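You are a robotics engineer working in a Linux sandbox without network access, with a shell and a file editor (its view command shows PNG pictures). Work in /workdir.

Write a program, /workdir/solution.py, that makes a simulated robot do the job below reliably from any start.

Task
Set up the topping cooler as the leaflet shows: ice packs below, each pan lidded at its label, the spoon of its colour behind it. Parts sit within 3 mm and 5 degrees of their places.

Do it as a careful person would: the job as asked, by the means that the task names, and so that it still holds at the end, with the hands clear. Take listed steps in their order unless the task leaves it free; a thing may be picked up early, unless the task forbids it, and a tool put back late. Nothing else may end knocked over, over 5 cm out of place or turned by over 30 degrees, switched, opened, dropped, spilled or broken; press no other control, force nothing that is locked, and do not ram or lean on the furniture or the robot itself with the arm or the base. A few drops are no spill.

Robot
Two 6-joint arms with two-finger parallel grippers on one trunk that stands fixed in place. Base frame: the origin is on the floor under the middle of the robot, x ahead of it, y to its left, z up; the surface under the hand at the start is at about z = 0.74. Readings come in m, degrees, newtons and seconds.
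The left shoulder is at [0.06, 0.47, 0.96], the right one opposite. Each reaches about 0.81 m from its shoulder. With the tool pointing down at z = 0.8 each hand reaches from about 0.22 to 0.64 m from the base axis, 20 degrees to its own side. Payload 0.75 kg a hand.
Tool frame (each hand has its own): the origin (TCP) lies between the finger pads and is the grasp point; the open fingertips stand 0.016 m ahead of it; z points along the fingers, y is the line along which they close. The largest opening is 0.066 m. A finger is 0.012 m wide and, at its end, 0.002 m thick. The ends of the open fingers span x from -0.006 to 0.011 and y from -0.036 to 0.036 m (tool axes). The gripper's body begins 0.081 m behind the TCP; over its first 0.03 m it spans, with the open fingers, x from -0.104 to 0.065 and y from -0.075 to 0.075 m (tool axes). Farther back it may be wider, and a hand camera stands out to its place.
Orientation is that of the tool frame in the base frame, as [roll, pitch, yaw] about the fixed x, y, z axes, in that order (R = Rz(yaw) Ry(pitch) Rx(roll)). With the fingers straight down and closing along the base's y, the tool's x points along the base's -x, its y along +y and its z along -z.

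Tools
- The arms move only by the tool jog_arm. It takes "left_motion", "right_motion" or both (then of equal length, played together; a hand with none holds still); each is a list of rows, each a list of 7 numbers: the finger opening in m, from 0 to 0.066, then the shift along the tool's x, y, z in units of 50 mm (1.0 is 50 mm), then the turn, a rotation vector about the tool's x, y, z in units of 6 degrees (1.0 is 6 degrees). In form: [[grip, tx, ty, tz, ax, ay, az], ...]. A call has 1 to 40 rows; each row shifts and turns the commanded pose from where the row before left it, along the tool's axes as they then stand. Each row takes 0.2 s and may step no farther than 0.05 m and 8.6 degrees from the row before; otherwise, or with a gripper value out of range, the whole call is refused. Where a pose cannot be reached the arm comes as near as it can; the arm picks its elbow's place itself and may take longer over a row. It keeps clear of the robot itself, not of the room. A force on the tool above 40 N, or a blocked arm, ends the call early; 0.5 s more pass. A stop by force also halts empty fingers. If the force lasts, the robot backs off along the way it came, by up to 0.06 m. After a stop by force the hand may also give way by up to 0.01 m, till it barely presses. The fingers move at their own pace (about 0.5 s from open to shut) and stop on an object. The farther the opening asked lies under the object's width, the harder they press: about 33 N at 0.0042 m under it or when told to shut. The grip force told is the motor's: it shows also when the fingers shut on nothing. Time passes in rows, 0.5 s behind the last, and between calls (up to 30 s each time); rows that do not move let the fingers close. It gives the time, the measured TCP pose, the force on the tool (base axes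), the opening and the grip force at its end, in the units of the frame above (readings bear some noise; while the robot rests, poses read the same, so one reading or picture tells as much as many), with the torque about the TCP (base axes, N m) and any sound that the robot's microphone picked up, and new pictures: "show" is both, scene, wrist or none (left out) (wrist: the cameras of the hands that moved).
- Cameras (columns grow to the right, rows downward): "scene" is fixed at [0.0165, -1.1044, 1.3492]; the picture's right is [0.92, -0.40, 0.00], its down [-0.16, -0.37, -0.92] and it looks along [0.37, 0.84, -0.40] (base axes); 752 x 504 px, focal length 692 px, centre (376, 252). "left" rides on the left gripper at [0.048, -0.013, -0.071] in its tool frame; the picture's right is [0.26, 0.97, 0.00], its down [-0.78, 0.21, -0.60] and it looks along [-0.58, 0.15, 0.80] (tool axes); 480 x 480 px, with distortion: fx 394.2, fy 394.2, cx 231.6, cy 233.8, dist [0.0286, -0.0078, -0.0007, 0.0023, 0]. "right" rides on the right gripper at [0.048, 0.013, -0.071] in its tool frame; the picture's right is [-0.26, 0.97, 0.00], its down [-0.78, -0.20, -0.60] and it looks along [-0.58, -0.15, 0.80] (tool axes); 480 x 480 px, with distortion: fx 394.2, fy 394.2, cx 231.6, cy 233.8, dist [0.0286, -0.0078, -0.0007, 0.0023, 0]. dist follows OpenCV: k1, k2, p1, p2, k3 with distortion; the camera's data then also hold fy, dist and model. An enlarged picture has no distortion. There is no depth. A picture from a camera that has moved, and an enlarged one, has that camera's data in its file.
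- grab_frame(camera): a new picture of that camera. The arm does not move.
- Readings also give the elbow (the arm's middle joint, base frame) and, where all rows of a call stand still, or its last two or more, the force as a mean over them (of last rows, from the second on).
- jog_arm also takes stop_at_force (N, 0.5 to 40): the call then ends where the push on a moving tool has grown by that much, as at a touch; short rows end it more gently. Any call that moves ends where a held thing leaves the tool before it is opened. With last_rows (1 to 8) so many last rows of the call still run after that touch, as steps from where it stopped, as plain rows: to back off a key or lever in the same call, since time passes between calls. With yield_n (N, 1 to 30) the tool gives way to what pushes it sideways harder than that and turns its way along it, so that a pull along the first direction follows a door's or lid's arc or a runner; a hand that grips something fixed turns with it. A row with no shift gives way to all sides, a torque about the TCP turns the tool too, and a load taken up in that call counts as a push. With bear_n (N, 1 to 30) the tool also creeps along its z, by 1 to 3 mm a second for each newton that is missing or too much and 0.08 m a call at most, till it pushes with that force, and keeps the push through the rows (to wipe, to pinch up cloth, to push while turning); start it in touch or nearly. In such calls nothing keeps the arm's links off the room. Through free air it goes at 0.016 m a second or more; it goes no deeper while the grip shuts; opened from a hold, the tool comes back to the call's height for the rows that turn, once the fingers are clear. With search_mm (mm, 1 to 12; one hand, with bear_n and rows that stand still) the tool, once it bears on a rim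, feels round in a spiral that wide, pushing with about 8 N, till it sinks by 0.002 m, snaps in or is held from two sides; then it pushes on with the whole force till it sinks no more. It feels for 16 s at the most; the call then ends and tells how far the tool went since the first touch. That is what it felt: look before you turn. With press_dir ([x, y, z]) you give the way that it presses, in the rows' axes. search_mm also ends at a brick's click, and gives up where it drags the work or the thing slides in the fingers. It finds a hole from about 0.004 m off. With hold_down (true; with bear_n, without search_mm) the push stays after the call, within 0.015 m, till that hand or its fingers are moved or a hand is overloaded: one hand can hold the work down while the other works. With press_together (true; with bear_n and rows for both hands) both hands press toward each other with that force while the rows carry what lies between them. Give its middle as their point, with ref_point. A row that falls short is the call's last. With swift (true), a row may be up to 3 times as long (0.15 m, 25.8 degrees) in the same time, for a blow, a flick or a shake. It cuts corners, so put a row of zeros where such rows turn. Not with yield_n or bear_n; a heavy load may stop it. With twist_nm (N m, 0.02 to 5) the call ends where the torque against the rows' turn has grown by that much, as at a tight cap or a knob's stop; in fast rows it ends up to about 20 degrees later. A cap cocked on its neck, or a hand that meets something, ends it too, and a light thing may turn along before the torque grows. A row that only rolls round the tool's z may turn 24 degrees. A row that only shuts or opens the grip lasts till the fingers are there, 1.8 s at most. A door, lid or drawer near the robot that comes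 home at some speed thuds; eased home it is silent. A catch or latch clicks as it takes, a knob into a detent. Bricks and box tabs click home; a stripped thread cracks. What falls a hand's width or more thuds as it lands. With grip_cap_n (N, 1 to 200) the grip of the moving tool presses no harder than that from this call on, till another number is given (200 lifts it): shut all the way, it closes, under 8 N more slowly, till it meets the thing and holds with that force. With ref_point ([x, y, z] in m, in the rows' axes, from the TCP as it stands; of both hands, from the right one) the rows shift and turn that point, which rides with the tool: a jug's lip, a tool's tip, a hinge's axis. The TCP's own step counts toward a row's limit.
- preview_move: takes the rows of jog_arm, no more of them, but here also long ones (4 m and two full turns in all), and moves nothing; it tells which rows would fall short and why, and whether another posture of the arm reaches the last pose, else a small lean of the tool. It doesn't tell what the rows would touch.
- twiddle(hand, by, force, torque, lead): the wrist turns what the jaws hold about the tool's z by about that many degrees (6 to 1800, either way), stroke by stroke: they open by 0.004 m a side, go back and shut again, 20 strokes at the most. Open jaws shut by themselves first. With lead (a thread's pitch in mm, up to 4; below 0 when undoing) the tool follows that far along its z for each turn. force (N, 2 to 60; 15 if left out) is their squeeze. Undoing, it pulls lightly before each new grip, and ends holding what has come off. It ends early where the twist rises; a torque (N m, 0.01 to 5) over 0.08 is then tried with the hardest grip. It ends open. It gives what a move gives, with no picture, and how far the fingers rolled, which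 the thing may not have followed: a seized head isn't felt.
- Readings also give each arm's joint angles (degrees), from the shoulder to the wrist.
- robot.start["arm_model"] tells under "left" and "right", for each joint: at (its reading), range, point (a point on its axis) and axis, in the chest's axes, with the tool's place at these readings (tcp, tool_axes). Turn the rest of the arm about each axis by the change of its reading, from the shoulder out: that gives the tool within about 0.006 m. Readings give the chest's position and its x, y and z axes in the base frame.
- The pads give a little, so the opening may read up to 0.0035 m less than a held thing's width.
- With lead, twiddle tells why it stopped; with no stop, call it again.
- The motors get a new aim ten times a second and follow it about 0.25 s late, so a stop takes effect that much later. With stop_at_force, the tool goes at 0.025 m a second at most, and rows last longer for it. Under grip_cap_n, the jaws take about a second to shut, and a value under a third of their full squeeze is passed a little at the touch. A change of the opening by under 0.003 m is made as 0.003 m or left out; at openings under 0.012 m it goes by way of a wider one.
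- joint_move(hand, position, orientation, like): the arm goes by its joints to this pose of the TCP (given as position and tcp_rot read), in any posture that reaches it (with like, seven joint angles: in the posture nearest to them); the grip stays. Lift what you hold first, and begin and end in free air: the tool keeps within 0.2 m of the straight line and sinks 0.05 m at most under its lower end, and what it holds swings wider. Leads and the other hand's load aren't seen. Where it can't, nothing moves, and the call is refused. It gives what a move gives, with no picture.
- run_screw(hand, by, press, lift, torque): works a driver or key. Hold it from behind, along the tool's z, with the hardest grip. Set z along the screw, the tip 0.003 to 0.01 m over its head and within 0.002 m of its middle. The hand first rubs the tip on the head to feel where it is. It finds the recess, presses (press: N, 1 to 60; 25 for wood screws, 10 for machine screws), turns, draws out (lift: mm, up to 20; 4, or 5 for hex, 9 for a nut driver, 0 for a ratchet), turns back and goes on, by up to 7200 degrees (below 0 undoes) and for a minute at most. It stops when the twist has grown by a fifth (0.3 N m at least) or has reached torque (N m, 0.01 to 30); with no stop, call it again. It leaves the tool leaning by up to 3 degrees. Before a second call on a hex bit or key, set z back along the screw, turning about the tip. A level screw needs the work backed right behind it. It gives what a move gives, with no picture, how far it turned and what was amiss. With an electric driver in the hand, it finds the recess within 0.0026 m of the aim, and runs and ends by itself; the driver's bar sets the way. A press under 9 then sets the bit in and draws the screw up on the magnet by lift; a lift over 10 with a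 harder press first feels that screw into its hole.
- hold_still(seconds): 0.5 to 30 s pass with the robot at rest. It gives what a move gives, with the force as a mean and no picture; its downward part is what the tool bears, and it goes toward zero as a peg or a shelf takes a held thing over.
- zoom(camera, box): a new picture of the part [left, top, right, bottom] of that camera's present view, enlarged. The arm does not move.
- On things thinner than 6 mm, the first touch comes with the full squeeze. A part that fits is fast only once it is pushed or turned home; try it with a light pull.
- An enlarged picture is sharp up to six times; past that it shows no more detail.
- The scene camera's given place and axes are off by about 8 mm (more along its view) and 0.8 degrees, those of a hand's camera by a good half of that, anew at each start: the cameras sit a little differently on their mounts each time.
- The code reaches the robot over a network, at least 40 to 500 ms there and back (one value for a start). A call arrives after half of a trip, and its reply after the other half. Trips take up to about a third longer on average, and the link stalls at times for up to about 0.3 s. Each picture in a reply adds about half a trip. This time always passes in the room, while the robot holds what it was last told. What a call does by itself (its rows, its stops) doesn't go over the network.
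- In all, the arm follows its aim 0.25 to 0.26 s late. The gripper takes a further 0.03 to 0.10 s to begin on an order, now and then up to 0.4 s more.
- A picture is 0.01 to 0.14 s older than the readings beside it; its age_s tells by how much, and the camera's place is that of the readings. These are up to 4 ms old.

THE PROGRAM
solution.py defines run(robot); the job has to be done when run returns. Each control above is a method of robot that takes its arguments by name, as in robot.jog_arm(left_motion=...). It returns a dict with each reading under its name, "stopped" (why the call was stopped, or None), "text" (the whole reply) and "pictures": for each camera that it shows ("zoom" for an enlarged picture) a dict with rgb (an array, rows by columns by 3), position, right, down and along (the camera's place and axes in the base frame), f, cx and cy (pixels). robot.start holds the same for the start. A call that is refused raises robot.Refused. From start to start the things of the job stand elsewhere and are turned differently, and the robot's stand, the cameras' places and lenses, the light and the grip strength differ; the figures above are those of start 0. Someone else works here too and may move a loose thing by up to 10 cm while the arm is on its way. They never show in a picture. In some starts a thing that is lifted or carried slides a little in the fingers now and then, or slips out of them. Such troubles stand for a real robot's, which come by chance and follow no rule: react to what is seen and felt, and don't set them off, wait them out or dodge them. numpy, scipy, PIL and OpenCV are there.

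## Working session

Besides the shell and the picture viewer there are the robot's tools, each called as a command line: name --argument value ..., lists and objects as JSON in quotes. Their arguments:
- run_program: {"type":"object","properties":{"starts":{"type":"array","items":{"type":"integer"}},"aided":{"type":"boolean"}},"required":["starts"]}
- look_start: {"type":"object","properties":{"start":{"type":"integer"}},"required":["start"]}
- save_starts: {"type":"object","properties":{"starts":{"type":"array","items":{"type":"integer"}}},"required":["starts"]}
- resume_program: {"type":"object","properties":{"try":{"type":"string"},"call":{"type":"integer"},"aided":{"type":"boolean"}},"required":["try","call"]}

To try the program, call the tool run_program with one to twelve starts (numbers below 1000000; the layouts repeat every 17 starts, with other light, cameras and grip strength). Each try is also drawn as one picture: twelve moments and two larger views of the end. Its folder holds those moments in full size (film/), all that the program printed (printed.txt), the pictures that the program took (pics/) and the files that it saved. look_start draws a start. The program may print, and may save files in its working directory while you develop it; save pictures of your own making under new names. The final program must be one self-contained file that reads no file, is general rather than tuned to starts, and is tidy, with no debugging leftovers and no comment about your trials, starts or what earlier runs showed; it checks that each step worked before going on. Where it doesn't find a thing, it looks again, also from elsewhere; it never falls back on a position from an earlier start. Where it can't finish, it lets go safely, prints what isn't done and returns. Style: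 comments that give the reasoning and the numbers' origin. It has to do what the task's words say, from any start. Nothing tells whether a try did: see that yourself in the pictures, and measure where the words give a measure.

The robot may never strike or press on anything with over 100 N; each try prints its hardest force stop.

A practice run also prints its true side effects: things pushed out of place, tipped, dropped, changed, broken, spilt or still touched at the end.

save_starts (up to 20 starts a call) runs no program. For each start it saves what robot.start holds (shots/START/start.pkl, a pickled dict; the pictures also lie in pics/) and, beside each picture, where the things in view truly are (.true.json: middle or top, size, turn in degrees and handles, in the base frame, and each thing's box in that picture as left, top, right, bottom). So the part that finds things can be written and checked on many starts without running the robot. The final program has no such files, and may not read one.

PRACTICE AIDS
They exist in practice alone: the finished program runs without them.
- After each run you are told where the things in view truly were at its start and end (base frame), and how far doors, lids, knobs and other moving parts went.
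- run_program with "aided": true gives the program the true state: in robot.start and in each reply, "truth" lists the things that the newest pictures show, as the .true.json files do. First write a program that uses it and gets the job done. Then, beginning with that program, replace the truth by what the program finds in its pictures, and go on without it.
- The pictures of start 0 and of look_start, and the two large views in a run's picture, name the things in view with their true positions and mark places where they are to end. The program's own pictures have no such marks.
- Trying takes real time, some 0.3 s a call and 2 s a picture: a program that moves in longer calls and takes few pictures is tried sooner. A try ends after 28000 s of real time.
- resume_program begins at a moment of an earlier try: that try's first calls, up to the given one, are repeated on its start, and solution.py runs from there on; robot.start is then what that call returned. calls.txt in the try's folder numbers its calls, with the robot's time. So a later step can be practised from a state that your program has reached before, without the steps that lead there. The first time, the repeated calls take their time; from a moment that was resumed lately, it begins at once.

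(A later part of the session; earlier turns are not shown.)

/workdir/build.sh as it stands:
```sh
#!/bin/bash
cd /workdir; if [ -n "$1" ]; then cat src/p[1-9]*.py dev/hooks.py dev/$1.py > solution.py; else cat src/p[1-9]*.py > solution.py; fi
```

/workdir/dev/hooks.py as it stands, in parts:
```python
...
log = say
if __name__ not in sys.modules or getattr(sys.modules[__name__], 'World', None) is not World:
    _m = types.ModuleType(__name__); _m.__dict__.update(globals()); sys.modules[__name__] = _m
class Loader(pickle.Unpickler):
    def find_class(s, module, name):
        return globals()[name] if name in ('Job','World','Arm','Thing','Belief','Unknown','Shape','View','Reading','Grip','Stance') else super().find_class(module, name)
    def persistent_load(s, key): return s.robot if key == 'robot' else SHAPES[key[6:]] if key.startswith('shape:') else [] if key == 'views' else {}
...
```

```bash
cd /workdir && python - <<'EOF'
f='dev/hooks.py';s=open(f).read()
a=s.index("if __name__ not in sys.modules");b=s.index("class Loader")
s=s[:a]+"""_m = types.ModuleType('soln'); sys.modules['soln'] = _m
for _c in (Job, World, Arm, Thing, Belief, Unknown, Shape, View, Reading, Grip, Stance):
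    _c.__module__ = 'soln'; setattr(_m, _c.__name__, _c)
"""+s[b:]
open(f,'w').write(s)
EOF
./build.sh e8; cat runs/012_start0/log.txt | cut -c1-200
```

```text
      travel right 14 [  8. -26.  98.  -1.  98.   8.] [ 0.81  0.65  0.01 -0.8   0.25  0.51]
      travel left 18 [-19. -14. 102.  -2. 100. -14.] [ 0.73  0.57  0.14 -0.72  0.13  0.82]
      travel left 11 [-17.  20.  69.  -1.  99.  -7.] [-0.39  0.13  0.12 -0.72  0.27 -0.39]
      travel left 12 [-44.  21.  69.  -3.  99. -20.] [ 0.24 -0.62  0.16 -0.31 -0.29  0.25]
      travel left 8 [-47.   6.  85. -11.  97. -52.] [ 0.08  0.15 -0.18 -0.65  0.17 -0.  ]
      travel left 15 [ -8. -26.  98.   1.  98.  -8.] [ 0.45  0.19  0.06 -0.01  0.05  0.33]
      travel right 6 [ 19. -14. 102.   2. 100.  14.] [ 0.13 -0.03  0.29  0.07 -0.29 -0.16]
      travel right 11 [17. 20. 69.  1. 99.  7.] [ 0.14 -0.05 -0.26 -0.12  0.33  0.52]
      travel right 12 [44. 21. 69.  3. 99. 20.] [-0.32 -0.07  0.26 -0.12 -0.15 -0.15]
      travel right 8 [47.  6. 85. 11. 97. 52.] [-0.03  0.45 -0.46  0.25  0.02 -0.19]
      travel right 15 [  8. -26.  98.  -1.  98.   8.] [ 0.11 -0.3   0.13 -0.04 -0.13  0.  ]
   cooler [0.92, 0.76, 0.76]
    cooler [0.601 0.051 0.74 ] 0.48 [412. 174.] [0.52 0.39]
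    cooler [0.565 0.078 0.74 ] 0.63 [440. 177.  20.] [0.61 0.7  0.61]
    cooler [0.577 0.006 0.74 ] 0.09 [347. 126.] [0.08 0.12]
      travel left 29 [ -32.   10.   98.  -24.   25. -150.] [0.16 0.05 0.32 0.1  0.33 0.08]
      travel left 17 [ -32.   49.   35.  -21.   74. -135.] [-0.1  -0.4   0.35 -0.38 -0.43 -0.07]
      travel left 23 [-49.  18.  80.   3.  72. -20.] [-0.02  0.42 -0.63 -0.06  0.18  0.3 ]
      travel left 24 [-56.   7. 113.  78.  35.  81.] [ 0.05 -0.14 -0.03 -0.19 -0.21  0.52]
      travel left 19 [-69.  48.  44.  59.  97.  84.] [-0.01  0.45 -0.86  0.69  0.06 -0.2 ]
      travel left 21 [-16.  39.  54. -20.  87.  90.] [-0.22  0.05  0.21 -0.13  0.4  -0.37]
      travel left 23 [ -8. -26.  98.   1.  98.  -8.] [-0.18 -0.08  0.01  0.28 -0.03 -0.47]
      travel right 32 [  55.   51.   36.  -28.   63. -134.] [-0.19  0.59 -1.21  0.13  0.86 -0.38]
      travel right 17 [ 56.  19.  95. -71.  24. -96.] [ 0.15 -0.42  1.05 -0.3  -0.32  0.2 ]
      travel right 25 [ 38.  28.  74.  13.  63. -41.] [-0.12 -0.36  0.61  0.16 -0.27 -0.05]
      travel right 19 [ 66.  45.  44. -16.  79.  52.] [ 0.05 -0.01 -0.12 -0.1  -0.05  0.03]
      travel right 27 [ 36.  22.  91.  67.  23. 102.] [ 0.16  0.03 -0.1  -0.63  0.15  0.79]
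      travel right 13 [ 33.  40.  51.  39.  54. 125.] [-0.13 -0.04  0.08  0.47 -0.2  -0.19]
      travel right 27 [  8. -26.  98.  -1.  98.   8.] [-0.69 -0.03 -0.32  0.37  0.09 -0.54]
  calibration [0.76 0.7  0.72 0.71 0.67 0.68 0.69 0.67 0.63 0.63 0.6  0.61 0.57 0.51 0.53] [ 1.75 -0.71  0.09 -2.35  2.19 -2.77] [-0.14 -0.48  0.06  2.99 -2.47 -1.4 ]
  calibration [0.76 0.73 0.72 0.69 0.7  0.68 0.7  0.67 0.63 0.63 0.6  0.61 0.57 0.52 0.53] [ 1.76 -0.72  0.09 -2.35  2.19 -2.77] [-0.14 -0.49  0.05  3.   -2.48 -1.44]
  calibration [0.76 0.73 0.69 0.72 0.7  0.68 0.7  0.67 0.63 0.63 0.61 0.61 0.56 0.52 0.53] [ 1.76 -0.72  0.09 -2.35  2.19 -2.78] [-0.15 -0.49  0.05  3.   -2.48 -1.44]
    see scene cooler (247, 0.79) [-0. -0.  0.  0. -0. -0.]
    see scene cooler (592, 0.74) [-0. -0.  0. -0. -0. -0.]
   leaflet [0.86, 0.72, 0.69]
    leaflet [ 0.832 -0.021  0.74 ] 0.84 [55. 52. 46. 35.] [0.9  0.89 0.88 0.73]
    leaflet [0.832 0.024 0.74 ] 0.82 [55. 52. 46. 35.] [0.9  0.89 0.81 0.73]
    leaflet [ 0.832 -0.066  0.74 ] 0.84 [56. 52. 46. 35.] [0.9  0.89 0.89 0.71]
   frame [1.42]
    frame [0.727 0.384 0.74 ] 0.76 [235. 178. 109.  58.] [0.76 0.74 0.78 0.81]
   red pan [1.54]
    red pan [ 0.421 -0.354  0.74 ] 0.69 [79. 36. 27.] [0.74 0.57 0.86]
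   blue pan [1.35]
    blue pan [ 0.484 -0.108  0.74 ] 0.82 [64. 58. 32.] [0.89 0.82 0.79]
   brown pan [1.26]
    brown pan [ 0.415 -0.216  0.74 ] 0.74 [79. 69. 61. 37.] [0.73 0.74 0.79 0.8 ]
   ice pack [1.48, 1.35]
    ice pack [0.523 0.309 0.74 ] 0.64 [43. 32. 30.] [0.67 0.76 0.57]
    ice pack [0.412 0.294 0.74 ] 0.58 [34. 34. 24. 21.] [0.72 0.72 0.49 0.39]
   ice pack [1.35]
    ice pack [0.412 0.294 0.74 ] 0.59 [34. 34. 24. 21.] [0.75 0.7  0.49 0.39]
   stand [1.12, 1.07, 1.03, 0.93]
    stand [ 0.574 -0.327  0.74 ] 0.17 [113.  66.  66.] [0.31 0.08 0.06]
    stand [ 0.628 -0.234  0.74 ] 0.1 [81. 62. 65.] [0.22 0.02 0.02]
    stand [ 0.616 -0.132  0.74 ] 0.18 [66. 62.] [0.23 0.13]
    stand [0.523 0.42  0.74 ] 0.64 [86. 72. 63.] [0.69 0.63 0.64]
   lid [1.58, 1.53, 1.47]
    lid [ 0.586 -0.327  0.74 ] 0.67 [50. 34. 38.] [0.83 0.72 0.5 ]
    lid [ 0.637 -0.231  0.74 ] 0.64 [48. 34. 37.] [0.73 0.71 0.54]
    lid [ 0.622 -0.132  0.74 ] 0.61 [37. 35.] [0.7 0.6]
   lid [1.53, 1.48]
    lid [ 0.64  -0.231  0.74 ] 0.66 [48. 34. 37.] [0.78 0.71 0.54]
    lid [ 0.622 -0.132  0.74 ] 0.61 [37. 35.] [0.7 0.6]
   lid [1.48]
    lid [ 0.622 -0.132  0.74 ] 0.61 [37. 35.] [0.7 0.6]
spoons ('brown', 'red', 'blue')
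labels ('brown', 'blue', 'red')
  plan ice pack -2.7 2.3
PRINT Traceback (most recent call last):
  File "solution.py", line 1939, in run
    try: plain_run(R)
         ~~~~~~~~~^^^
  File "solution.py", line 1853, in run
    job.work()
    ~~~~~~~~^^
  File "solution.py", line 1843, in work
    self.bring(*self.steps[0])
    ~~~~~~~~~~^^^^^^^^^^^^^^^^
  File "solution.py", line 1831, in bring
    self.leg(thing, seat, 3 * attempt)
    ~~~~~~~~^^^^^^^^^^^^^^^^^^^^^^^^^^
  File "solution.py", line 1805, in leg
    mark(self, thing, grasp, give, final)
    ~~~~^^^^^^^^^^^^^^^^^^^^^^^^^^^^^^^^^
  File "solution.py", line 1884, in mark
    R = job.world.robot; save_state(job, f'leg{R.n:04d}')
                         ~~~~~~~~~~^^^^^^^^^^^^^^^^^^^^^^
  File "solution.py", line 1880, in save_state
    p = Saver(open(f'state/{name}.pkl', 'wb')); p.job = job; p.dump(job); job.world.scene_picture = keep
                                                             ~~~~~~^^^^^
_pickle.PicklingError: Can't pickle <class '<run_path>.Job'>: import of module '<run_path>' failed

END 49 124.8 115.01389932632446
```

run_program --starts '[0]' --aided true

```text
start 0: the program ran to its end; ended at 702 s after 417 calls; force stops 0; side effects: tc lid0 is still touched; picture: runs/013_start0/film.png
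truly, at the start (base frame, m): ice pack middle [0.413, 0.289, 0.75], turned -115.0 degrees; ice pack middle [0.524, 0.303, 0.75], turned -101.0 degrees; pan frame middle [0.727, 0.374, 0.746], turned -99.0 degrees; strawberry pan middle [0.412, -0.36, 0.77], turned -116.0 degrees; topping lid middle [0.616, -0.142, 0.753], turned -77.0 degrees; red topping spoon middle [0.543, 0.416, 0.81], turned -86.0 degrees; blueberry pan middle [0.478, -0.114, 0.77], turned -81.0 degrees; topping lid middle [0.631, -0.239, 0.753], turned -89.0 degrees; blue topping spoon middle [0.588, 0.419, 0.81], turned -86.0 degrees; chocolate chip pan middle [0.408, -0.22, 0.77], turned -97.0 degrees; topping lid middle [0.576, -0.335, 0.753], turned -87.0 degrees; brown topping spoon middle [0.498, 0.413, 0.81], turned -86.0 degrees; spoon drying stand middle [0.539, 0.416, 0.765], turned -86.0 degrees; topping cooler middle [0.544, 0.07, 0.776], turned -90.0 degrees
truly, at the end (base frame, m): pan frame middle [0.53, 0.069, 0.804], turned -90.0 degrees; strawberry pan middle [0.53, 0.147, 0.806], turned -89.0 degrees; topping lid middle [0.312, -0.085, 0.786], turned -89.0 degrees; red topping spoon middle [0.543, 0.416, 0.81], turned -86.0 degrees; blueberry pan middle [0.53, 0.069, 0.806], turned -89.0 degrees; topping lid middle [0.631, -0.239, 0.753], turned -89.0 degrees; blue topping spoon middle [0.588, 0.419, 0.81], turned -86.0 degrees; chocolate chip pan middle [0.53, -0.011, 0.806], turned -90.0 degrees; topping lid middle [0.53, -0.011, 0.843], turned -90.0 degrees; brown topping spoon middle [0.498, 0.413, 0.81], turned -86.0 degrees; topping cooler middle [0.545, 0.07, 0.776], turned -90.0 degrees
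Not finished: the right arm came to another posture than planned
```

```bash
cd /workdir && sed -n '/^labels/,$p' runs/013_start0/log.txt | cut -c1-170 | head -230
```

```text
labels ('brown', 'blue', 'red')
  plan ice pack -2.9 2.1
LEG call 49 t=125 ice pack left g=0.4 at [0.412 0.295 0.74 ] c=0.4 tilt=30F q=[-43  36 104  34  56  47] -> seat [0.533 0.019 0.753] c=0.7 tilt=30F q=[ -35   61   48  -29 
      travel left 21 [-43.  29. 104.  32.  63.  52.] [ 0.05 -0.14  0.02  0.02 -0.01 -0.03]
   picture 52 left
    see left ice pack (87, 0.79) [-1.4  0.7  0.4 -0.  -0.   0.1]
      settle 1.4 [ 0.04 -0.23  0.32 -0.28 -0.2   0.21] [-1  1  1  1 -1 -1]
   picture 54 left
    see left ice pack (98, 0.78) [-0.2 -0.1 -0.3 -0.  -0.1 -0.1]
      settle 2.1 [-0.18  0.14  0.06 -0.13  0.2  -0.04] [ 1  1  1  1 -1 -1]
      settle 1.1 [ 0.05  0.02 -0.25 -0.08  0.16  0.33] [-1  1  1 -1  1 -1]
      settle 1.7 [ 0.03 -0.02 -0.23  0.12  0.16 -0.18] [ 1  1 -1  1 -1 -1]
      settle 1.0 [ 0.07 -0.17  0.22 -0.08 -0.07  0.18] [ 1  1 -1  1  1 -1]
    gripped 53.1
   picture 62 left
    see left ice pack (82, 0.78) [ 0.4  0.1  0.9 -0.1 -0.5  0.5]
    in hand [-1.  -0.1  0.3 -0.2 -0.5  0.3]
      travel left 49 [ -35.   56.   46.  -27.   63. -116.] [ 0.14 -0.74  0.84 -0.49 -0.69  0.35]
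   picture 65 left
    see left ice pack (82, 0.62) [-0.8  0.1 -1.5  0.1  2.6 -0.1]
    see left cooler (121, 0.53) [ 0.1  0.   0.1  0.  -0.   0. ]
   picture 66 scene
    see scene ice pack (45, 0.4) [-0.  -0.   0.1 -0.1  0.7 -0. ]
    see scene cooler (565, 0.73) [-0. -0. -0. -0.  0. -0.]
      settle 4.5 [ 0.1  -0.03 -0.19 -0.47 -0.56  0.12] [ 1  1  1 -1 -1  1]
      settle 1.6 [ 0.11 -0.12 -0.2  -0.    0.43 -0.23] [ 1  1 -1 -1 -1  1]
      settle 2.1 [ 0.    0.26 -0.83  0.1   0.5  -0.49] [ 1  1  1 -1 -1  1]
      settle 3.2 [-0.11 -0.08 -0.39  0.07 -0.   -0.45] [ 1  1 -1  1  1 -1]
      settle 4.5 [-0.1   0.68 -0.19 -0.47 -0.03  0.29] [-1 -1 -1  1  1 -1]
      settle 3.6 [ 0.02  0.2   0.44 -0.13 -0.2   0.27] [-1  1 -1 -1  1  1]
      settle 2.6 [ 0.03 -0.19  0.37  0.59 -0.21 -0.33] [-1  1  1 -1 -1  1]
      settle 0.9 [ 0.04 -0.23  0.49 -0.06 -0.44  0.33] [-1 -1  1  1 -1 -1]
   picture 75 left
    see left ice pack (82, 0.64) [-0.1 -0.1 -0.2 -0.   0.3 -0. ]
    see left cooler (64, 0.4) [-0.1  0.  -0.1 -0.   0.   0. ]
   picture 76 scene
    see scene ice pack None [0. 0. 0. 0. 0. 0.]
    see scene cooler (497, 0.72) [-0. -0. -0. -0.  0. -0.]
      settle 1.9 [-0.08 -0.34  0.77 -0.34 -0.47  0.57] [ 1 -1  1 -1 -1  1]
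      settle 1.0 [-0.06 -0.19  0.12  0.04 -0.1   0.  ] [-1 -1  1 -1 -1  1]
      settle 0.7 [-0.05 -0.   -0.01  0.01 -0.14  0.04] [-1 -1  1 -1 -1  1]
    pressed [ 3.6  0.5  1.3  0.6 -0.2 -0.4]
   picture 81 left
    see left ice pack (81, 0.62) [-0.2 -0.  -0.3  0.   0.7  0. ]
    see left cooler (54, 0.5) [ 0. -0. -0. -0. -0.  0.]
   picture 82 scene
    see scene ice pack None [0. 0. 0. 0. 0. 0.]
    see scene cooler (494, 0.73) [-0. -0. -0. -0. -0. -0.]
    pressed [ 4.  -0.3  1.2  0.7  0.3 -0.3]
   picture 87 left
    see left cooler (214, 0.51) [ 0.5  0.2  1.4  0.  -0.1 -0.1]
    see left ice pack (95, 0.63) [ 0.4 -0.5 -2.3  0.1 -0.5  0.2]
  off seat 4.6 0.8
  plan ice pack -5.0 3.0
LEG call 87 t=197 ice pack left g=0.4 at [0.533 0.015 0.754] c=2.0 tilt=30F q=[ -35   61   49  -29   54 -112] -> seat [0.533 0.02  0.755] c=0.7 tilt=30F q=[ -35   61   48
      travel left 3 [ -35.   56.   47.  -27.   60. -115.] [-0.08  0.11  0.12  0.53  0.   -0.04]
   picture 90 left
    see left cooler (194, 0.46) [-0.   2.3 -0.1  0.  -0.1  0.1]
    see left ice pack (84, 0.68) [ 2.3  0.  -0.3  0.2  0.3 -0.1]
      settle 1.3 [-0.02  0.27 -0.88  0.23  0.74 -0.61] [-1  1  1  1 -1  1]
   picture 92 left
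    see left cooler (111, 0.46) [-1.   0.4 -0.2 -0.   0.   0.1]
    see left ice pack (99, 0.66) [ 0.4  1.1  0.2  0.2 -0.2 -0. ]
      settle 0.8 [ 0.02 -0.02  0.17 -0.28 -0.02 -0.06] [ 1  1 -1 -1 -1  1]
      settle 1.9 [-0.11  0.52 -1.21  0.28  0.81 -0.84] [ 1  1  1 -1 -1  1]
      settle 1.6 [-0.12 -0.02 -0.06  0.03  0.08  0.3 ] [-1  1 -1  1  1 -1]
      settle 1.3 [-0.01 -0.45  0.79 -0.09 -0.33  0.44] [-1  1 -1  1  1  1]
      settle 4.5 [ 0.2   0.21  0.78 -0.42 -0.77  0.26] [-1 -1  1  1 -1  1]
      settle 0.8 [ 0.13  0.03 -0.12 -0.22  0.22 -0.14] [ 1  1  1 -1 -1  1]
    gripped 53.4
   picture 102 left
    see left ice pack (85, 0.63) [-1.8  0.5  1.6  0.3 -0.5  0.7]
    in hand [ 1.9  0.1  0.9 -0.1 -0.2  0.7]
      travel left 2 [ -35.   55.   47.  -27.   62. -116.] [ 0.19  0.   -0.27  0.01  0.1   0.15]
   picture 104 left
    see left ice pack (86, 0.62) [-0.1  0.1  0.   0.4 -0.2  0. ]
    see left cooler (170, 0.54) [ 0.4  0.1 -0.1 -0.   0.   0.1]
   picture 105 scene
    see scene ice pack (44, 0.47) [ 0.   0.1  0.1  0.1 -0.2  0. ]
    see scene cooler (570, 0.71) [ 0.3 -1.4 -1.5  0.1  0.1 -0. ]
      settle 4.7 [ 0.08 -0.13 -0.74 -0.34  0.51  0.16] [ 1  1 -1 -1  1 -1]
      settle 2.9 [ 0.01 -0.07  0.75  0.01 -0.47 -0.27] [ 1 -1 -1 -1  1  1]
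      settle 1.2 [ 0.05 -0.18  0.29 -0.02  0.11 -0.08] [ 1 -1  1 -1 -1 -1]
      settle 1.1 [-0.04 -0.18  0.23  0.07  0.09 -0.13] [ 1  1  1 -1 -1  1]
   picture 110 left
    see left ice pack (85, 0.66) [-0.  -0.1 -0.3  0.   0.2  0. ]
    see left cooler (62, 0.45) [-0.   0.3 -0.1  0.   0.   0. ]
   picture 111 scene
    see scene ice pack None [0. 0. 0. 0. 0. 0.]
    see scene cooler (509, 0.73) [-0.  -0.2 -0.   0.   0.  -0. ]
      settle 2.4 [ 0.07 -0.17 -0.26 -0.22  0.39  0.06] [ 1  1  1 -1  1  1]
      settle 1.8 [-0.13 -0.22  0.37  0.16 -0.76 -0.01] [ 1 -1 -1 -1  1  1]
      settle 4.6 [-0.05  0.29  0.37  0.15 -0.11  0.03] [-1 -1  1  1 -1  1]
      settle 0.9 [-0.01  0.28 -0.51 -0.1   0.37 -0.07] [-1  1  1  1 -1  1]
      settle 2.5 [ 0.02  0.15 -0.9  -0.1   1.13 -0.06] [-1  1 -1 -1  1  1]
      settle 2.6 [-0.01  0.09 -0.79  0.26  0.54 -0.08] [-1  1 -1 -1  1  1]
      settle 2.3 [-0.02 -0.28  0.49  0.14 -0.81 -0.12] [-1  1 -1  1  1  1]
    pressed [ 1.6  0.5  0.9  0.1 -0.4 -0. ]
   picture 120 left
    see left ice pack (85, 0.6) [-0.4 -0.1 -0.5  0.1  0.5 -0.1]
    see left cooler (55, 0.54) [ 0.   0.2 -0.1  0.  -0.   0. ]
   picture 121 scene
    see scene ice pack None [0. 0. 0. 0. 0. 0.]
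    see scene cooler (497, 0.73) [-0.  -0.1  0.   0.   0.  -0. ]
    pressed [ 2.3 -0.1  1.1  0.3 -0.  -0.2]
   picture 126 left
    see left cooler (139, 0.5) [-0.7 -2.7  0.1 -0.1  0.1 -0. ]
    see left ice pack (95, 0.64) [-1.9  1.9 -0.6  0.6 -0.4  0.2]
  off seat 2.0 1.0
  plan ice pack -3.7 1.3
LEG call 126 t=243 ice pack left g=0.0 at [0.523 0.31  0.74 ] c=0.3 tilt=20F q=[-28  47  77  21  64  61] -> seat [0.531 0.134 0.753] c=0.3 tilt=20F q=[ -29   51   67  -21
      travel left 47 [-28.  41.  76.  20.  70.  64.] [-0.06  0.06  0.23  0.31  0.31 -0.13]
   picture 130 left
    see left ice pack (83, 0.81) [-0.9  1.3  0.3 -0.  -0.  -0.1]
      settle 2.2 [ 0.02  0.11  0.14  0.42  0.08 -0.31] [-1  1  1  1 -1 -1]
      settle 1.8 [ 0.13 -0.19  0.01  0.09 -0.    0.08] [-1  1  1  1 -1 -1]
   picture 133 left
    see left ice pack (104, 0.78) [-0.3  0.1  0.3 -0.  -0.  -0. ]
      settle 0.9 [ 0.06 -0.06 -0.04  0.03  0.04 -0.32] [ 1  1  1  1 -1 -1]
      settle 0.7 [ 0.05 -0.01 -0.04  0.03  0.14 -0.12] [ 1  1  1  1 -1 -1]
    gripped 53.1
   picture 139 left
    see left ice pack (95, 0.75) [ 0.5 -0.1  0.7 -0.2 -0.4 -0. ]
    in hand [-0.9  0.   0.3  0.2 -0.4  0.2]
      travel left 47 [ -29.   45.   65.  -19.   62. -112.] [-0.   -0.22  0.05 -0.19 -0.26  0.17]
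   picture 142 left
    see left ice pack (94, 0.35) [ 0.9  0.3 -1.1  0.1 -1.5  0.4]
    see left cooler (116, 0.69) [ 0.2  0.7  0.6  0.1 -0.1  0.1]
    see left ice pack None [0. 0. 0. 0. 0. 0.]
   picture 143 scene
    see scene ice pack (47, 0.5) [-0.1 -0.3 -0.8 -0.2  1.8 -0.4]
    see scene cooler (600, 0.71) [-0.   0.1  0.1  0.   0.1 -0.1]
    see scene ice pack (17, 0.71) [-0.1 -0.5 -0.4 -1.5 -0.8  0.2]
      settle 1.0 [ 0.04 -0.09  0.2  -0.08 -0.38 -0.03] [ 1  1  1 -1 -1  1]
      settle 0.6 [ 0.02 -0.16  0.31 -0.11 -0.44  0.2 ] [ 1  1  1 -1 -1  1]
   picture 146 left
    see left ice pack (94, 0.48) [-0.3  0.1 -0.4  0.   0.3  0.1]
    see left cooler (77, 0.69) [ 0.  0.  0.  0. -0.  0.]
    see left ice pack None [0. 0. 0. 0. 0. 0.]
   picture 147 scene
    see scene ice pack (22, 0.59) [-0.  -0.1 -0.1 -0.1  0.4 -0.1]
    see scene cooler (620, 0.68) [-0.  0.  0. -0.  0. -0.]
    see scene ice pack (18, 0.68) [-0.  -0.1 -0.1 -0.1  0.   0. ]
      settle 1.8 [ 0.21  0.21 -0.33 -0.17  0.24  0.08] [ 1 -1  1 -1 -1  1]
      settle 1.7 [ 0.05  0.04 -0.09 -0.03 -0.18 -0.23] [ 1  1 -1 -1  1  1]
      settle 0.3 [-0.02 -0.18  0.35 -0.12 -0.39  0.19] [ 1  1 -1 -1 -1 -1]
    pressed [ 0.5  1.7 -0.1 -0.  -0.3  0.3]
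   picture 152 left
    see left ice pack (93, 0.56) [-0.4 -0.1 -0.7 -0.   0.5 -0.1]
    see left cooler (70, 0.51) [-0.1  0.   0.   0.   0.   0. ]
    see left ice pack None [0. 0. 0. 0. 0. 0.]
   picture 153 scene
    see scene ice pack (19, 0.68) [-0.1 -0.1 -0.2 -0.2  0.4 -0.1]
    see scene cooler (620, 0.67) [ 0. -0.  0. -0.  0. -0.]
    see scene ice pack (18, 0.58) [-0.  -0.  -0.  -0.   0.1  0. ]
    pressed [ 0.3  2.1 -1.1 -0.   0.5  0.3]
   picture 158 left
    see left cooler (216, 0.58) [ 0.   1.2 -0.8  0.   0.1  0.4]
    see left ice pack (89, 0.65) [ 1.4  0.1  1.2  0.6  0.1 -0.4]
  off seat 2.9 0.9
  plan frame -1.5 3.5
LEG call 158 t=298 frame left g=0.0 at [0.725 0.386 0.742] c=1.6 tilt=30 q=[-3 60 53 -4 36  8] -> seat [0.532 0.078 0.799] c=1.6 tilt=30 q=[-44  43  76  31  44 -66]
      travel left 29 [-3. 55. 53. -3. 42.  7.] [-0.33  0.12  0.13  0.03 -0.17  0.4 ]
   picture 161 left
    see left frame (301, 0.69) [-0.   1.7  1.5 -0.  -0.1  0.1]
      settle 3.3 [ 0.31 -0.21  0.33 -0.17 -0.25  0.07] [-1  1  1  1 -1  1]
      settle 2.1 [ 0.11  0.08 -0.29  0.23  0.18 -0.58] [ 1 -1  1 -1 -1  1]
      settle 1.2 [ 0.    0.09 -0.05  0.43  0.01 -0.74] [ 1  1 -1  1  1 -1]
   picture 165 left
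    see left frame (216, 0.64) [ 0.1  0.1  0.1  0.  -0.   0. ]
      settle 2.5 [-0.03  0.41 -0.14  0.24  0.02 -0.55] [ 1  1 -1  1 -1 -1]
      settle 2.0 [-0.02  0.09  0.02 -0.28  0.29  0.23] [-1  1 -1  1 -1 -1]
      settle 1.1 [-0.01 -0.33  0.45 -0.16 -0.42  0.07] [-1  1 -1 -1  1  1]
      settle 2.9 [-0.01 -0.23  0.29  0.31 -0.93 -0.16] [-1  1  1 -1 -1  1]
      settle 1.3 [ 0.1  -0.22  0.2  -0.06 -0.    0.13] [-1 -1  1  1 -1 -1]
      settle 1.1 [ 0.11 -0.03 -0.   -0.42  0.36  0.38] [ 1 -1  1  1 -1 -1]
    gripped 28.1
   picture 175 left
    see left frame (106, 0.68) [ 0.  -0.5  0.6 -0.2 -0.2  0. ]
    in hand [-1.9  0.  -0.9 -0.2 -0.2 -0.1]
      travel left 23 [-44.  40.  75.  29.  48. -63.] [ 0.08 -0.12 -0.12  0.73  0.27 -0.54]
   picture 177 left
    see left frame (105, 0.72) [-0.1  0.4  0.5  0.5 -0.1  0.3]
    see left cooler (59, 0.37) [ 0.2 -0.1  0.4  0.1 -0.  -0. ]
    see left ice pack (27, 0.36) [-0.2 -0.4 -0.4 -1.5 -0.2  0.1]
    see left ice pack (15, 0.51) [ 0.  -0.  -0.   0.   0.1 -0. ]
   picture 178 scene
    see scene frame (438, 0.76) [-0.   0.2  0.3 -0.1  0.3 -0.2]
    see scene cooler (494, 0.65) [ 0.1 -0.   0.1 -0.  -0.  -0.3]
    see scene ice pack None [0. 0. 0. 0. 0. 0.]
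    see scene ice pack (16, 0.68) [-0. -0. -0. -0.  0.  0.]
      settle 2.5 [-0.05 -0.38  0.14  0.38  0.07 -0.07] [ 1  1  1  1 -1 -1]
      settle 3.0 [-0.02 -0.11 -0.49 -0.2   0.35  0.26] [-1 -1  1  1 -1 -1]
      settle 2.4 [-0.   -0.04  0.5   0.34 -0.45  0.  ] [-1 -1 -1 -1  1  1]
      settle 1.3 [-0.01  0.19 -0.11  0.01  0.17  0.05] [-1 -1  1  1 -1  1]
      settle 1.7 [-0.01  0.22 -0.21 -0.18  0.33  0.25] [-1  1  1  1 -1 -1]
      settle 2.0 [-0.06 -0.01 -0.19  0.3   0.05 -0.35] [-1  1 -1 -1  1  1]
      settle 0.9 [-0.05 -0.15  0.14  0.18  0.02 -0.4 ] [-1  1 -1  1  1 -1]
   picture 186 left
    see left frame (105, 0.76) [ 0.  -0.1 -0.1  0.1 -0.2  0.1]
    see left cooler (24, 0.28) [0. 0. 0. 0. 0. 0.]
    see left ice pack (32, 0.42) [-0.   0.   0.   0.2 -0.   0. ]
    see left ice pack (16, 0.47) [ 0.  -0.  -0.   0.   0.1 -0. ]
   picture 187 scene
    see scene frame (439, 0.78) [ 0.   0.  -0.  -0.1  0.1 -0.1]
    see scene cooler (493, 0.69) [-0.  -0.1  0.  -0.   0.  -0. ]
    see scene ice pack None [0. 0. 0. 0. 0. 0.]
    see scene ice pack None [0. 0. 0. 0. 0. 0.]
      settle 1.6 [ 0.03 -0.15  0.1   0.08 -0.21 -0.28] [-1 -1  1  1  1 -1]
      settle 1.3 [ 0.04  0.17 -0.02 -0.12 -0.15 -0.19] [-1 -1  1  1 -1 -1]
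      settle 1.6 [-0.03  0.05 -0.08 -0.31 -0.11  0.21] [ 1  1  1 -1 -1 -1]
      settle 2.0 [-0.04 -0.29  0.25 -0.05 -0.21  0.18] [ 1  1 -1 -1 -1  1]
      settle 2.2 [-0.04 -0.35  0.44 -0.14 -0.31  0.11] [-1 -1  1 -1 -1  1]
      settle 1.9 [-0.06  0.28 -0.28 -0.16  0.44  0.17] [-1 -1  1 -1 -1  1]
      settle 2.0 [ 0.03  0.29 -0.36 -0.2   0.51  0.21] [-1  1 -1 -1  1  1]
    pressed [-0.7 -0.4  0.4 -0.4  0.3 -0.2]
   picture 196 left
    see left frame (107, 0.86) [ 0.1 -0.2 -0.3  0.4 -0.4  0.2]
    see left cooler (51, 0.51) [-0. -0.  0. -0.  0. -0.]
    see left ice pack (39, 0.57) [-0.1  0.  -0.   0.2 -0.   0. ]
    see left ice pack (21, 0.29) [ 0. -0. -0.  0.  0. -0.]
   picture 197 scene
    see scene frame (303, 0.84) [ 0.1  0.1  0.  -0.1  0.1 -0.1]
    see scene cooler (531, 0.65) [-0. -0.  0.  0.  0. -0.]
    see scene ice pack None [0. 0. 0. 0. 0. 0.]
    see scene ice pack (12, 0.62) [-0.  0. -0.  0. -0.  0.]
    pressed [-0.9 -0.1  0.1  0.  -0.  -0.2]
   picture 202 left
    see left cooler (141, 0.64) [-0.3 -0.1  0.4  0.1  0.1 -0.1]
    see left frame (298, 0.84) [ 0.1 -0.1 -0.6 -0.5 -0.1  0.1]
```

View /workdir/runs/013_start0/film.png

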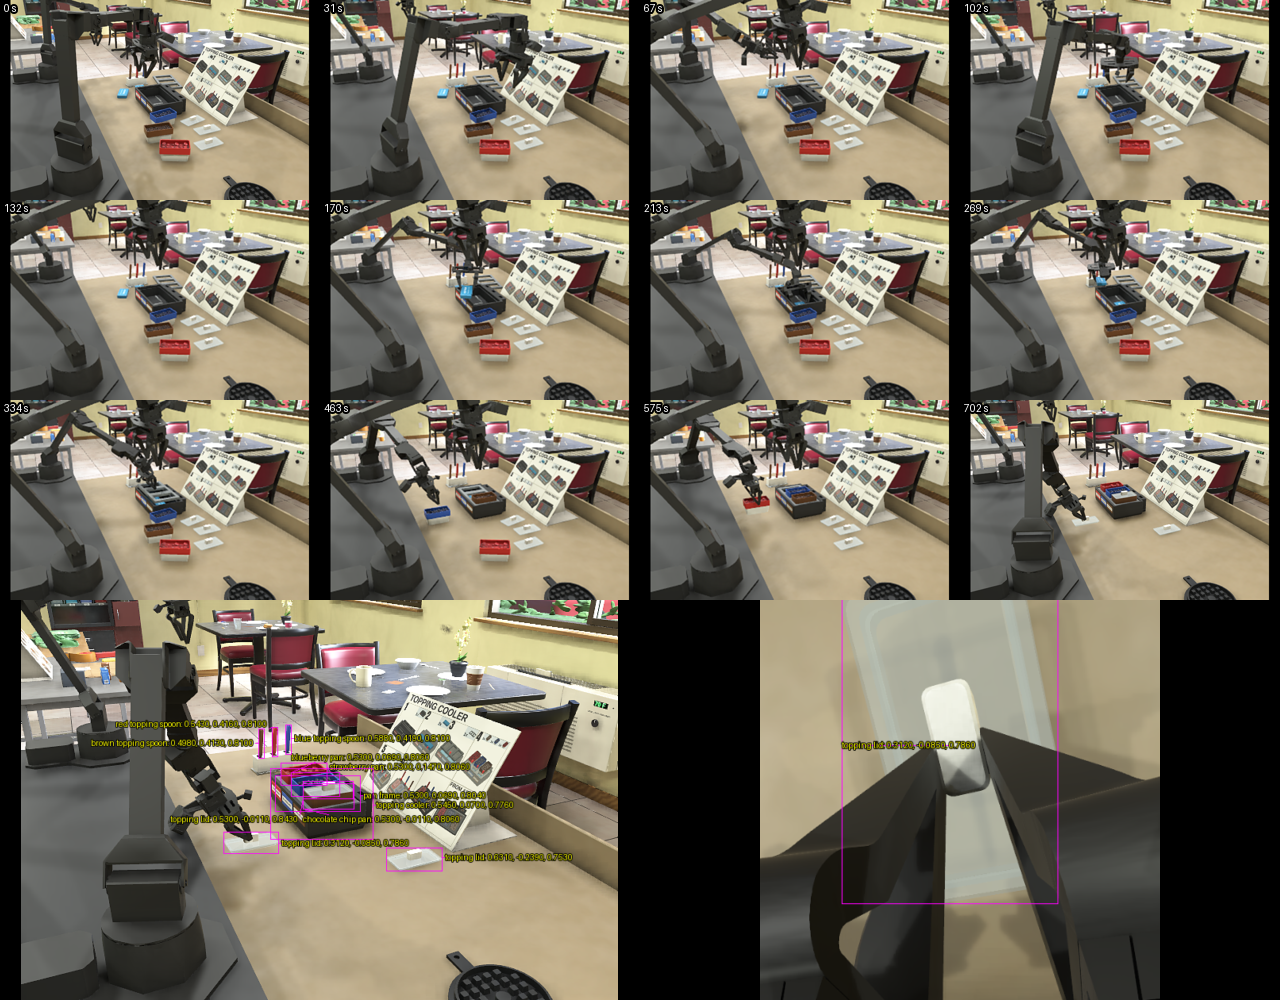

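```bash
cd /workdir && sed -n '/picture 202/,$p' runs/013_start0/log.txt | grep -v "settle\|None\|see scene\|picture" | cut -c1-220 | head -150; tail -12 runs/013_start0/log.txt | cut -c1-250; tail -4 runs/013_start0/calls.txt | cut -c1-300
```

```text
    see left cooler (141, 0.64) [-0.3 -0.1  0.4  0.1  0.1 -0.1]
    see left frame (298, 0.84) [ 0.1 -0.1 -0.6 -0.5 -0.1  0.1]
  off seat 1.0 0.5
  plan brown pan -3.0 2.0
LEG call 202 t=358 brown pan right g=0.0 at [ 0.416 -0.214  0.741] c=0.7 tilt=40F q=[ 52  26 121 -77  34 -54] -> seat [ 0.533 -0.002  0.778] c=0.9 tilt=40F q=[  54   57   49  -39   54 -108]
      travel left 25 [ -8. -26.  98.   1.  98.  -8.] [ 0.43 -0.05  0.53 -0.76  0.16  0.94]
      travel right 24 [ 52.  17. 121. -65.  37. -70.] [ 0.28  0.21  0.05 -0.36  0.04  0.47]
    see right brown pan (113, 0.81) [-2.5 -1.5  0.3  0.  -0.  -0. ]
    see right brown pan (127, 0.85) [-0.2 -0.1 -0.1 -0.  -0.  -0. ]
    gripped 57.5
    see right brown pan (98, 0.84) [ 1.8  0.1  0.3  0.1 -0.2 -0.2]
    in hand [-1.3  0.1 -1.  -0.4 -0.5  0.1]
      travel right 25 [  54.   54.   46.  -36.   60. -114.] [ 0.3  -0.59  0.25 -0.18 -0.39  0.05]
    see right brown pan (99, 0.84) [ 0.   0.   0.1  0.   0.  -0. ]
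    see right cooler (73, 0.87) [-0.   0.2 -0.2 -0.  -0.  -0. ]
    see right frame (68, 0.89) [ 0.3  0.1 -0.3 -0.2  0.  -0.1]
    see right brown pan (99, 0.86) [ 0.   0.   0.1 -0.  -0.1 -0. ]
    see right cooler (60, 0.87) [-0. -0.  0. -0.  0. -0.]
    see right frame (69, 0.9) [ 0.  0. -0. -0. -0.  0.]
    pressed [ 1.5  1.6  0.9  0.4 -0.4 -0.2]
    see right brown pan (98, 0.81) [-0.  -0.1  0.  -0.1 -0.2 -0.1]
    see right cooler (112, 0.58) [ 0. -0.  0. -0. -0.  0.]
    see right frame (69, 0.93) [ 0.   0.  -0.1  0.  -0.  -0. ]
    pressed [ 0.1  0.5  0.7  0.5 -0.5 -0.2]
    see right cooler (204, 0.61) [-0.   0.3 -0.4 -0.   0.1 -0. ]
    see right brown pan (115, 0.77) [-1.6 -1.4 -0.8 -0.2  0.   0.3]
  off seat 1.7 0.6
LEG call 232 t=407 blue pan right g=0.0 at [ 0.485 -0.106  0.741] c=0.3 tilt=10F q=[  43   45   71   -7   55 -143] -> spot [0.3  0.   0.74] c=0.3 tilt=10F q=[  67   43   76  -11   58 -108]
      travel right 20 [  43.   41.   68.   -6.   63. -144.] [ 0.03  0.69 -1.1   0.1  -0.04 -0.06]
    see right blue pan (92, 0.9) [-2.3 -0.7  0.9  0.  -0.  -0. ]
    see right blue pan (113, 0.88) [-0.1 -0.3  0.   0.  -0.  -0. ]
    gripped 57.5
    see right blue pan (102, 0.88) [ 1.1  0.2 -0.2  0.  -0.1  0.1]
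    in hand [-1.2  0.2 -0.7  0.1  0.  -0.2]
      travel right 18 [  67.   40.   75.  -10.   61. -108.] [-0.13 -0.08 -0.47  0.01  0.    0.6 ]
    see right blue pan (103, 0.88) [-0.1 -0.3  0.1 -0.4  0.2 -0. ]
    pressed [ 1.5 -0.2  0.8 -0.  -0.3 -0.2]
    see right blue pan (92, 0.88) [ 2.1 -0.7  0.4  0.  -0.  -0.1]
  off seat 245.8 1.4
  plan blue pan -7.3 0.7
LEG call 259 t=447 blue pan left g=0.0 at [ 0.302 -0.001  0.74 ] c=0.3 tilt=20F q=[-71  42  80  24  54  96] -> seat [0.532 0.078 0.777] c=0.3 tilt=20F q=[-45  51  55  16  61 128]
      travel right 28 [  8. -26.  98.  -1.  98.   8.] [-0.03 -0.03 -0.09  0.08  0.16 -0.04]
      travel left 28 [-71.  36.  78.  22.  60. 100.] [-0.2   0.32 -0.68  0.1   0.26  0.04]
    see left blue pan (97, 0.84) [-0.9 -1.5 -0.1  0.  -0.   0.2]
    see left blue pan (118, 0.81) [-0.2 -0.  -0.1  0.  -0.   0. ]
    gripped 57.5
    see left blue pan (107, 0.82) [ 0.6 -0.   0.7  0.  -0.2 -0.1]
    in hand [-0.7 -0.   0.1 -0.5 -0.3  0.1]
      travel left 28 [-45.  47.  51.  15.  68. 130.] [-0.46 -0.34  0.01 -0.08  0.12  0.03]
    see left blue pan (106, 0.84) [ 0.3  0.   0.1  0.  -0.3  0. ]
    see left cooler (27, 0.47) [-0.2  0.2  0.1  0.   0.   0.2]
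    see left frame (23, 0.52) [-0.   0.1  0.   0.  -0.   0. ]
    see left brown pan (50, 0.72) [ 0.1  0.2  0.1  0.4 -0.1 -0. ]
    see left ice pack (13, 0.31) [ 0. -0. -0.  0. -0.  0.]
    see left blue pan (107, 0.82) [ 0.2  0.1  0.2  0.  -0.2  0. ]
    see left cooler (21, 0.42) [ 0.  0. -0.  0. -0.  0.]
    see left frame (21, 0.77) [-0.  0.  0.  0. -0.  0.]
    see left brown pan (55, 0.72) [ 0.  -0.1  0.   0.  -0.  -0. ]
    pressed [ 0.  -1.4  0.7 -0.3 -0.1  0.1]
    see left blue pan (107, 0.81) [-1.1  0.1  0.4  0.1  0.1  0. ]
    see left cooler (21, 0.56) [ 0.  0. -0.  0. -0.  0.]
    see left frame (24, 0.79) [-0.  0.  0.  0.  0.  0.]
    see left brown pan (48, 0.76) [ 0. -0. -0. -0. -0.  0.]
    pressed [-0.9 -1.8  0.6 -0.  -0.   0.1]
    see left cooler (94, 0.56) [-0.2 -0.2 -0.1 -0.   0.   0.4]
    see left blue pan (94, 0.83) [ 0.8  0.4  0.5 -0.1 -0.3 -0.4]
  off seat 1.8 0.4
LEG call 292 t=502 red pan right g=0.0 at [ 0.422 -0.353  0.741] c=0.3 tilt=10F q=[  22   19  120  -13   35 -122] -> spot [0.3  0.   0.74] c=0.3 tilt=10F q=[  67   43   76  -11   58 -108]
      travel left 30 [ -8. -26.  98.   1.  98.  -8.] [-0.22 -0.06  0.34 -0.14  0.47 -0.05]
      travel right 27 [  22.   12.  117.  -11.   44. -125.] [-0.06  0.14 -0.08  0.1  -0.13  0.07]
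    see right red pan (92, 0.86) [-1.9 -1.6  0.9  0.  -0.   0.2]
    see right red pan (111, 0.84) [-0.1 -0.1 -0.   0.  -0.   0. ]
    gripped 57.5
    see right red pan (108, 0.84) [ 0.7  0.2 -0.4  0.1 -0.2 -0. ]
    in hand [ 0.7  0.2 -1.2  0.2  0.1  0.1]
      travel right 20 [  67.   40.   75.  -10.   61. -108.] [ 0.21 -0.3   0.12 -0.3  -0.26 -0.05]
    see right red pan (107, 0.86) [-0.1 -0.2  0.1 -0.2  0.1 -0. ]
    pressed [ 1.7 -0.2  0.8 -0.1 -0.2  0.2]
    see right red pan (89, 0.86) [ 2.  -0.7  0.4  0.  -0.   0.3]
  off seat 279.3 1.4
  plan red pan -7.3 0.7
LEG call 316 t=545 red pan left g=0.0 at [ 0.302 -0.001  0.74 ] c=0.3 tilt=10F q=[-67  43  75  11  58 108] -> seat [0.53  0.156 0.778] c=0.3 tilt=10F q=[-36  44  66   7  62 139]
      travel right 28 [  8. -26.  98.  -1.  98.   8.] [-0.08  0.38 -0.06  0.25 -0.01 -0.11]
      travel left 28 [-67.  38.  73.  10.  65. 109.] [ 0.33  0.67 -0.61 -0.11 -0.1   0.22]
    see left red pan (91, 0.8) [ 1.7 -1.4 -0.   0.  -0.   0.2]
    see left red pan (113, 0.79) [-0.  -0.3  0.   0.  -0.  -0. ]
    gripped 57.5
    see left red pan (108, 0.82) [-2.3  0.3  0.6  0.3  0.4 -0.1]
    in hand [ 2.7 -0.  -0.3 -0.8  0.7 -0.6]
      travel left 30 [-36.  40.  63.   6.  68. 140.] [-0.4  -0.31  0.07 -0.04 -0.03  0.44]
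    see left red pan (109, 0.8) [ 0.3  0.   0.1  0.  -0.5  0.1]
    see left cooler (21, 0.7) [-0.  -0.2  0.1  0.   0.  -0. ]
    see left blue pan (46, 0.64) [-0.2 -0.1 -0.2 -0.1 -0.1  0.1]
    see left red pan (108, 0.83) [ 0.1  0.1  0.2  0.  -0.2  0. ]
    see left cooler (21, 0.78) [ 0. -0. -0.  0. -0.  0.]
    see left blue pan (56, 0.61) [-0.1 -0.   0.   0.   0.   0. ]
    pressed [ 0.8 -1.5  0.8 -0.2 -0.1  0.2]
    see left red pan (108, 0.8) [-0.   0.1  0.1  0.1 -0.1  0. ]
    see left cooler (46, 0.52) [ 0.  0. -0.  0. -0.  0.]
    see left frame (27, 0.91) [-0.1  0.   0.   0.  -0.   0. ]
    see left blue pan (50, 0.71) [ 0.  0. -0.  0. -0.  0.]
    pressed [ 0.4 -1.7  0.2 -0.1 -0.1  0.2]
    see left cooler (90, 0.57) [-0.1  0.  -0.  -0.   0.  -0. ]
    see left red pan (91, 0.82) [ 0.1  0.   0.6  0.1 -0.3 -0. ]
  off seat 1.9 0.5
  plan lid -1.5 3.5
LEG call 354 t=605 lid right g=0.2 at [ 0.586 -0.327  0.74 ] c=0.9 tilt=30F q=[  18   37  100  -29   15 -139] -> seat [ 0.534 -0.002  0.832] c=2.1 tilt=30F q=[  52   59   37  -25   67 -122]
      travel left 30 [ -8. -26.  98.   1.  98.  -8.] [ 0.48 -0.08  0.28 -0.18 -0.2   0.5 ]
      travel right 32 [  18.   30.  100.  -20.   22. -148.] [ 0.21  0.04 -0.22  0.44  0.3  -0.37]
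    see right lid (98, 0.78) [-3.5 -1.3  0.6 -0.1 -0.2 -0. ]
    see right lid (99, 0.74) [-0.1 -0.2  0.3  0.  -0.  -0.1]
    gripped 12.9
    see right lid (90, 0.69) [ 2.8  0.   0.6 -0.4 -0.1  0.3]
    in hand [-2.6  0.1 -0.5 -0.  -0.2  0.3]
      travel right 25 [  53.   58.   34.  -24.   70. -124.] [-0.27  0.28 -0.94 -0.14  0.49 -0.15]
    see right lid (90, 0.75) [ 0.1 -0.3 -1.3 -0.7  0.3 -0.3]
    see right cooler (68, 0.57) [ 0.7 -0.7  0.7 -0.  -0.1  0. ]
    see right frame (27, 0.68) [-0.1  0.   0.   0.  -0.   0. ]
    see right blue pan (93, 0.54) [ 0.   0.1 -0.   0.  -0.   0. ]
    see right lid (90, 0.8) [-0.7 -0.1 -0.4 -0.2  1.   0.1]
    see right cooler (68, 0.6) [-0.1 -0.2  0.1 -0.   0.  -0. ]
    see right frame (31, 0.6) [-0.  0.  0.  0. -0.  0.]
    see right blue pan (93, 0.63) [ 0.  0. -0.  0. -0.  0.]
    pressed [-0.4  0.7 -1.6 -0.1  0.1  0. ]
    see right lid (90, 0.78) [-0.1 -0.1 -0.3 -0.3  0.4  0.2]
    see right cooler (67, 0.56) [-0.  -0.1  0.  -0.  -0.   0. ]
    see right frame (29, 0.68) [-0.  0.  0.  0. -0.  0.]
    see right blue pan (96, 0.69) [ 0.  0. -0.  0. -0.  0.]
    see right brown pan (65, 0.29) [ 0.  0. -0.  0. -0.  0.]
    pressed [-2.4  0.1 -2.6 -0.2  0.5  0.3]
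    see right cooler (90, 0.61) [-0.5  2.7 -2.1  0.  -0.   0.2]
    see right lid (93, 0.82) [ 0.3 -1.5  3.5  0.9  0.5 -0.2]
  off seat 2.7 1.2
LEG call 395 t=668 lid right g=0.0 at [ 0.624 -0.133  0.739] c=0.4 tilt=30F q=[  34   57   59  -17   37 -148] -> spot [0.3  0.   0.74] c=0.4 tilt=30F q=[ 75  45  84 -39  50 -80]
      travel right 21 [  34.   51.   59.  -15.   42. -150.] [ 0.16  0.36 -0.39  0.43  0.02 -0.64]
    see right lid (91, 0.7) [-3.4 -0.3 -0.  -0.1 -0.1 -0.1]
    see right lid (109, 0.63) [-0.3 -0.3  0.3 -0.   0.1  0. ]
    gripped 12.9
    see right lid (82, 0.7) [ 3.4  0.2  0.8 -0.1 -1.6  0.2]
    in hand [-2.6  0.3 -1.3  0.1 -1.8  0.3]
      travel right 30 [ 74.  41.  84. -35.  52. -84.] [  5.34  10.71 -20.63   6.12  10.83  -1.85]
PRINT Not finished: the right arm came to another posture than planned
END 417 702.2 588.0761330127716
      settle 1.5 [ 0.07 -0.36  0.38 -0.01 -0.01  0.26] [ 1  1 -1  1 -1  1]
      settle 1.3 [ 0.04  0.12 -0.01  0.18  0.01 -0.17] [ 1 -1  1  1 -1  1]
      settle 1.6 [-0.02 -0.04  0.11 -0.04 -0.57 -0.02] [ 1  1  1  1 -1 -1]
      settle 1.8 [-0.04 -0.08  0.14 -0.16  0.25  0.46] [ 1 -1  1  1 -1 -1]
      settle 0.7 [ 0.04  0.01  0.04 -0.19 -0.22  0.4 ] [-1 -1  1 -1  1  1]
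    gripped 12.9
   picture 416 right
    see right lid (82, 0.7) [ 3.4  0.2  0.8 -0.1 -1.6  0.2]
    in hand [-2.6  0.3 -1.3  0.1 -1.8  0.3]
      travel right 30 [ 74.  41.  84. -35.  52. -84.] [  5.34  10.71 -20.63   6.12  10.83  -1.85]
PRINT Not finished: the right arm came to another posture than planned
END 417 702.2 588.0761330127716
414 694.3 s jog_arm
415 696.5 s jog_arm
416 696.7 s grab_frame
417 702.2 s jog_arm
```

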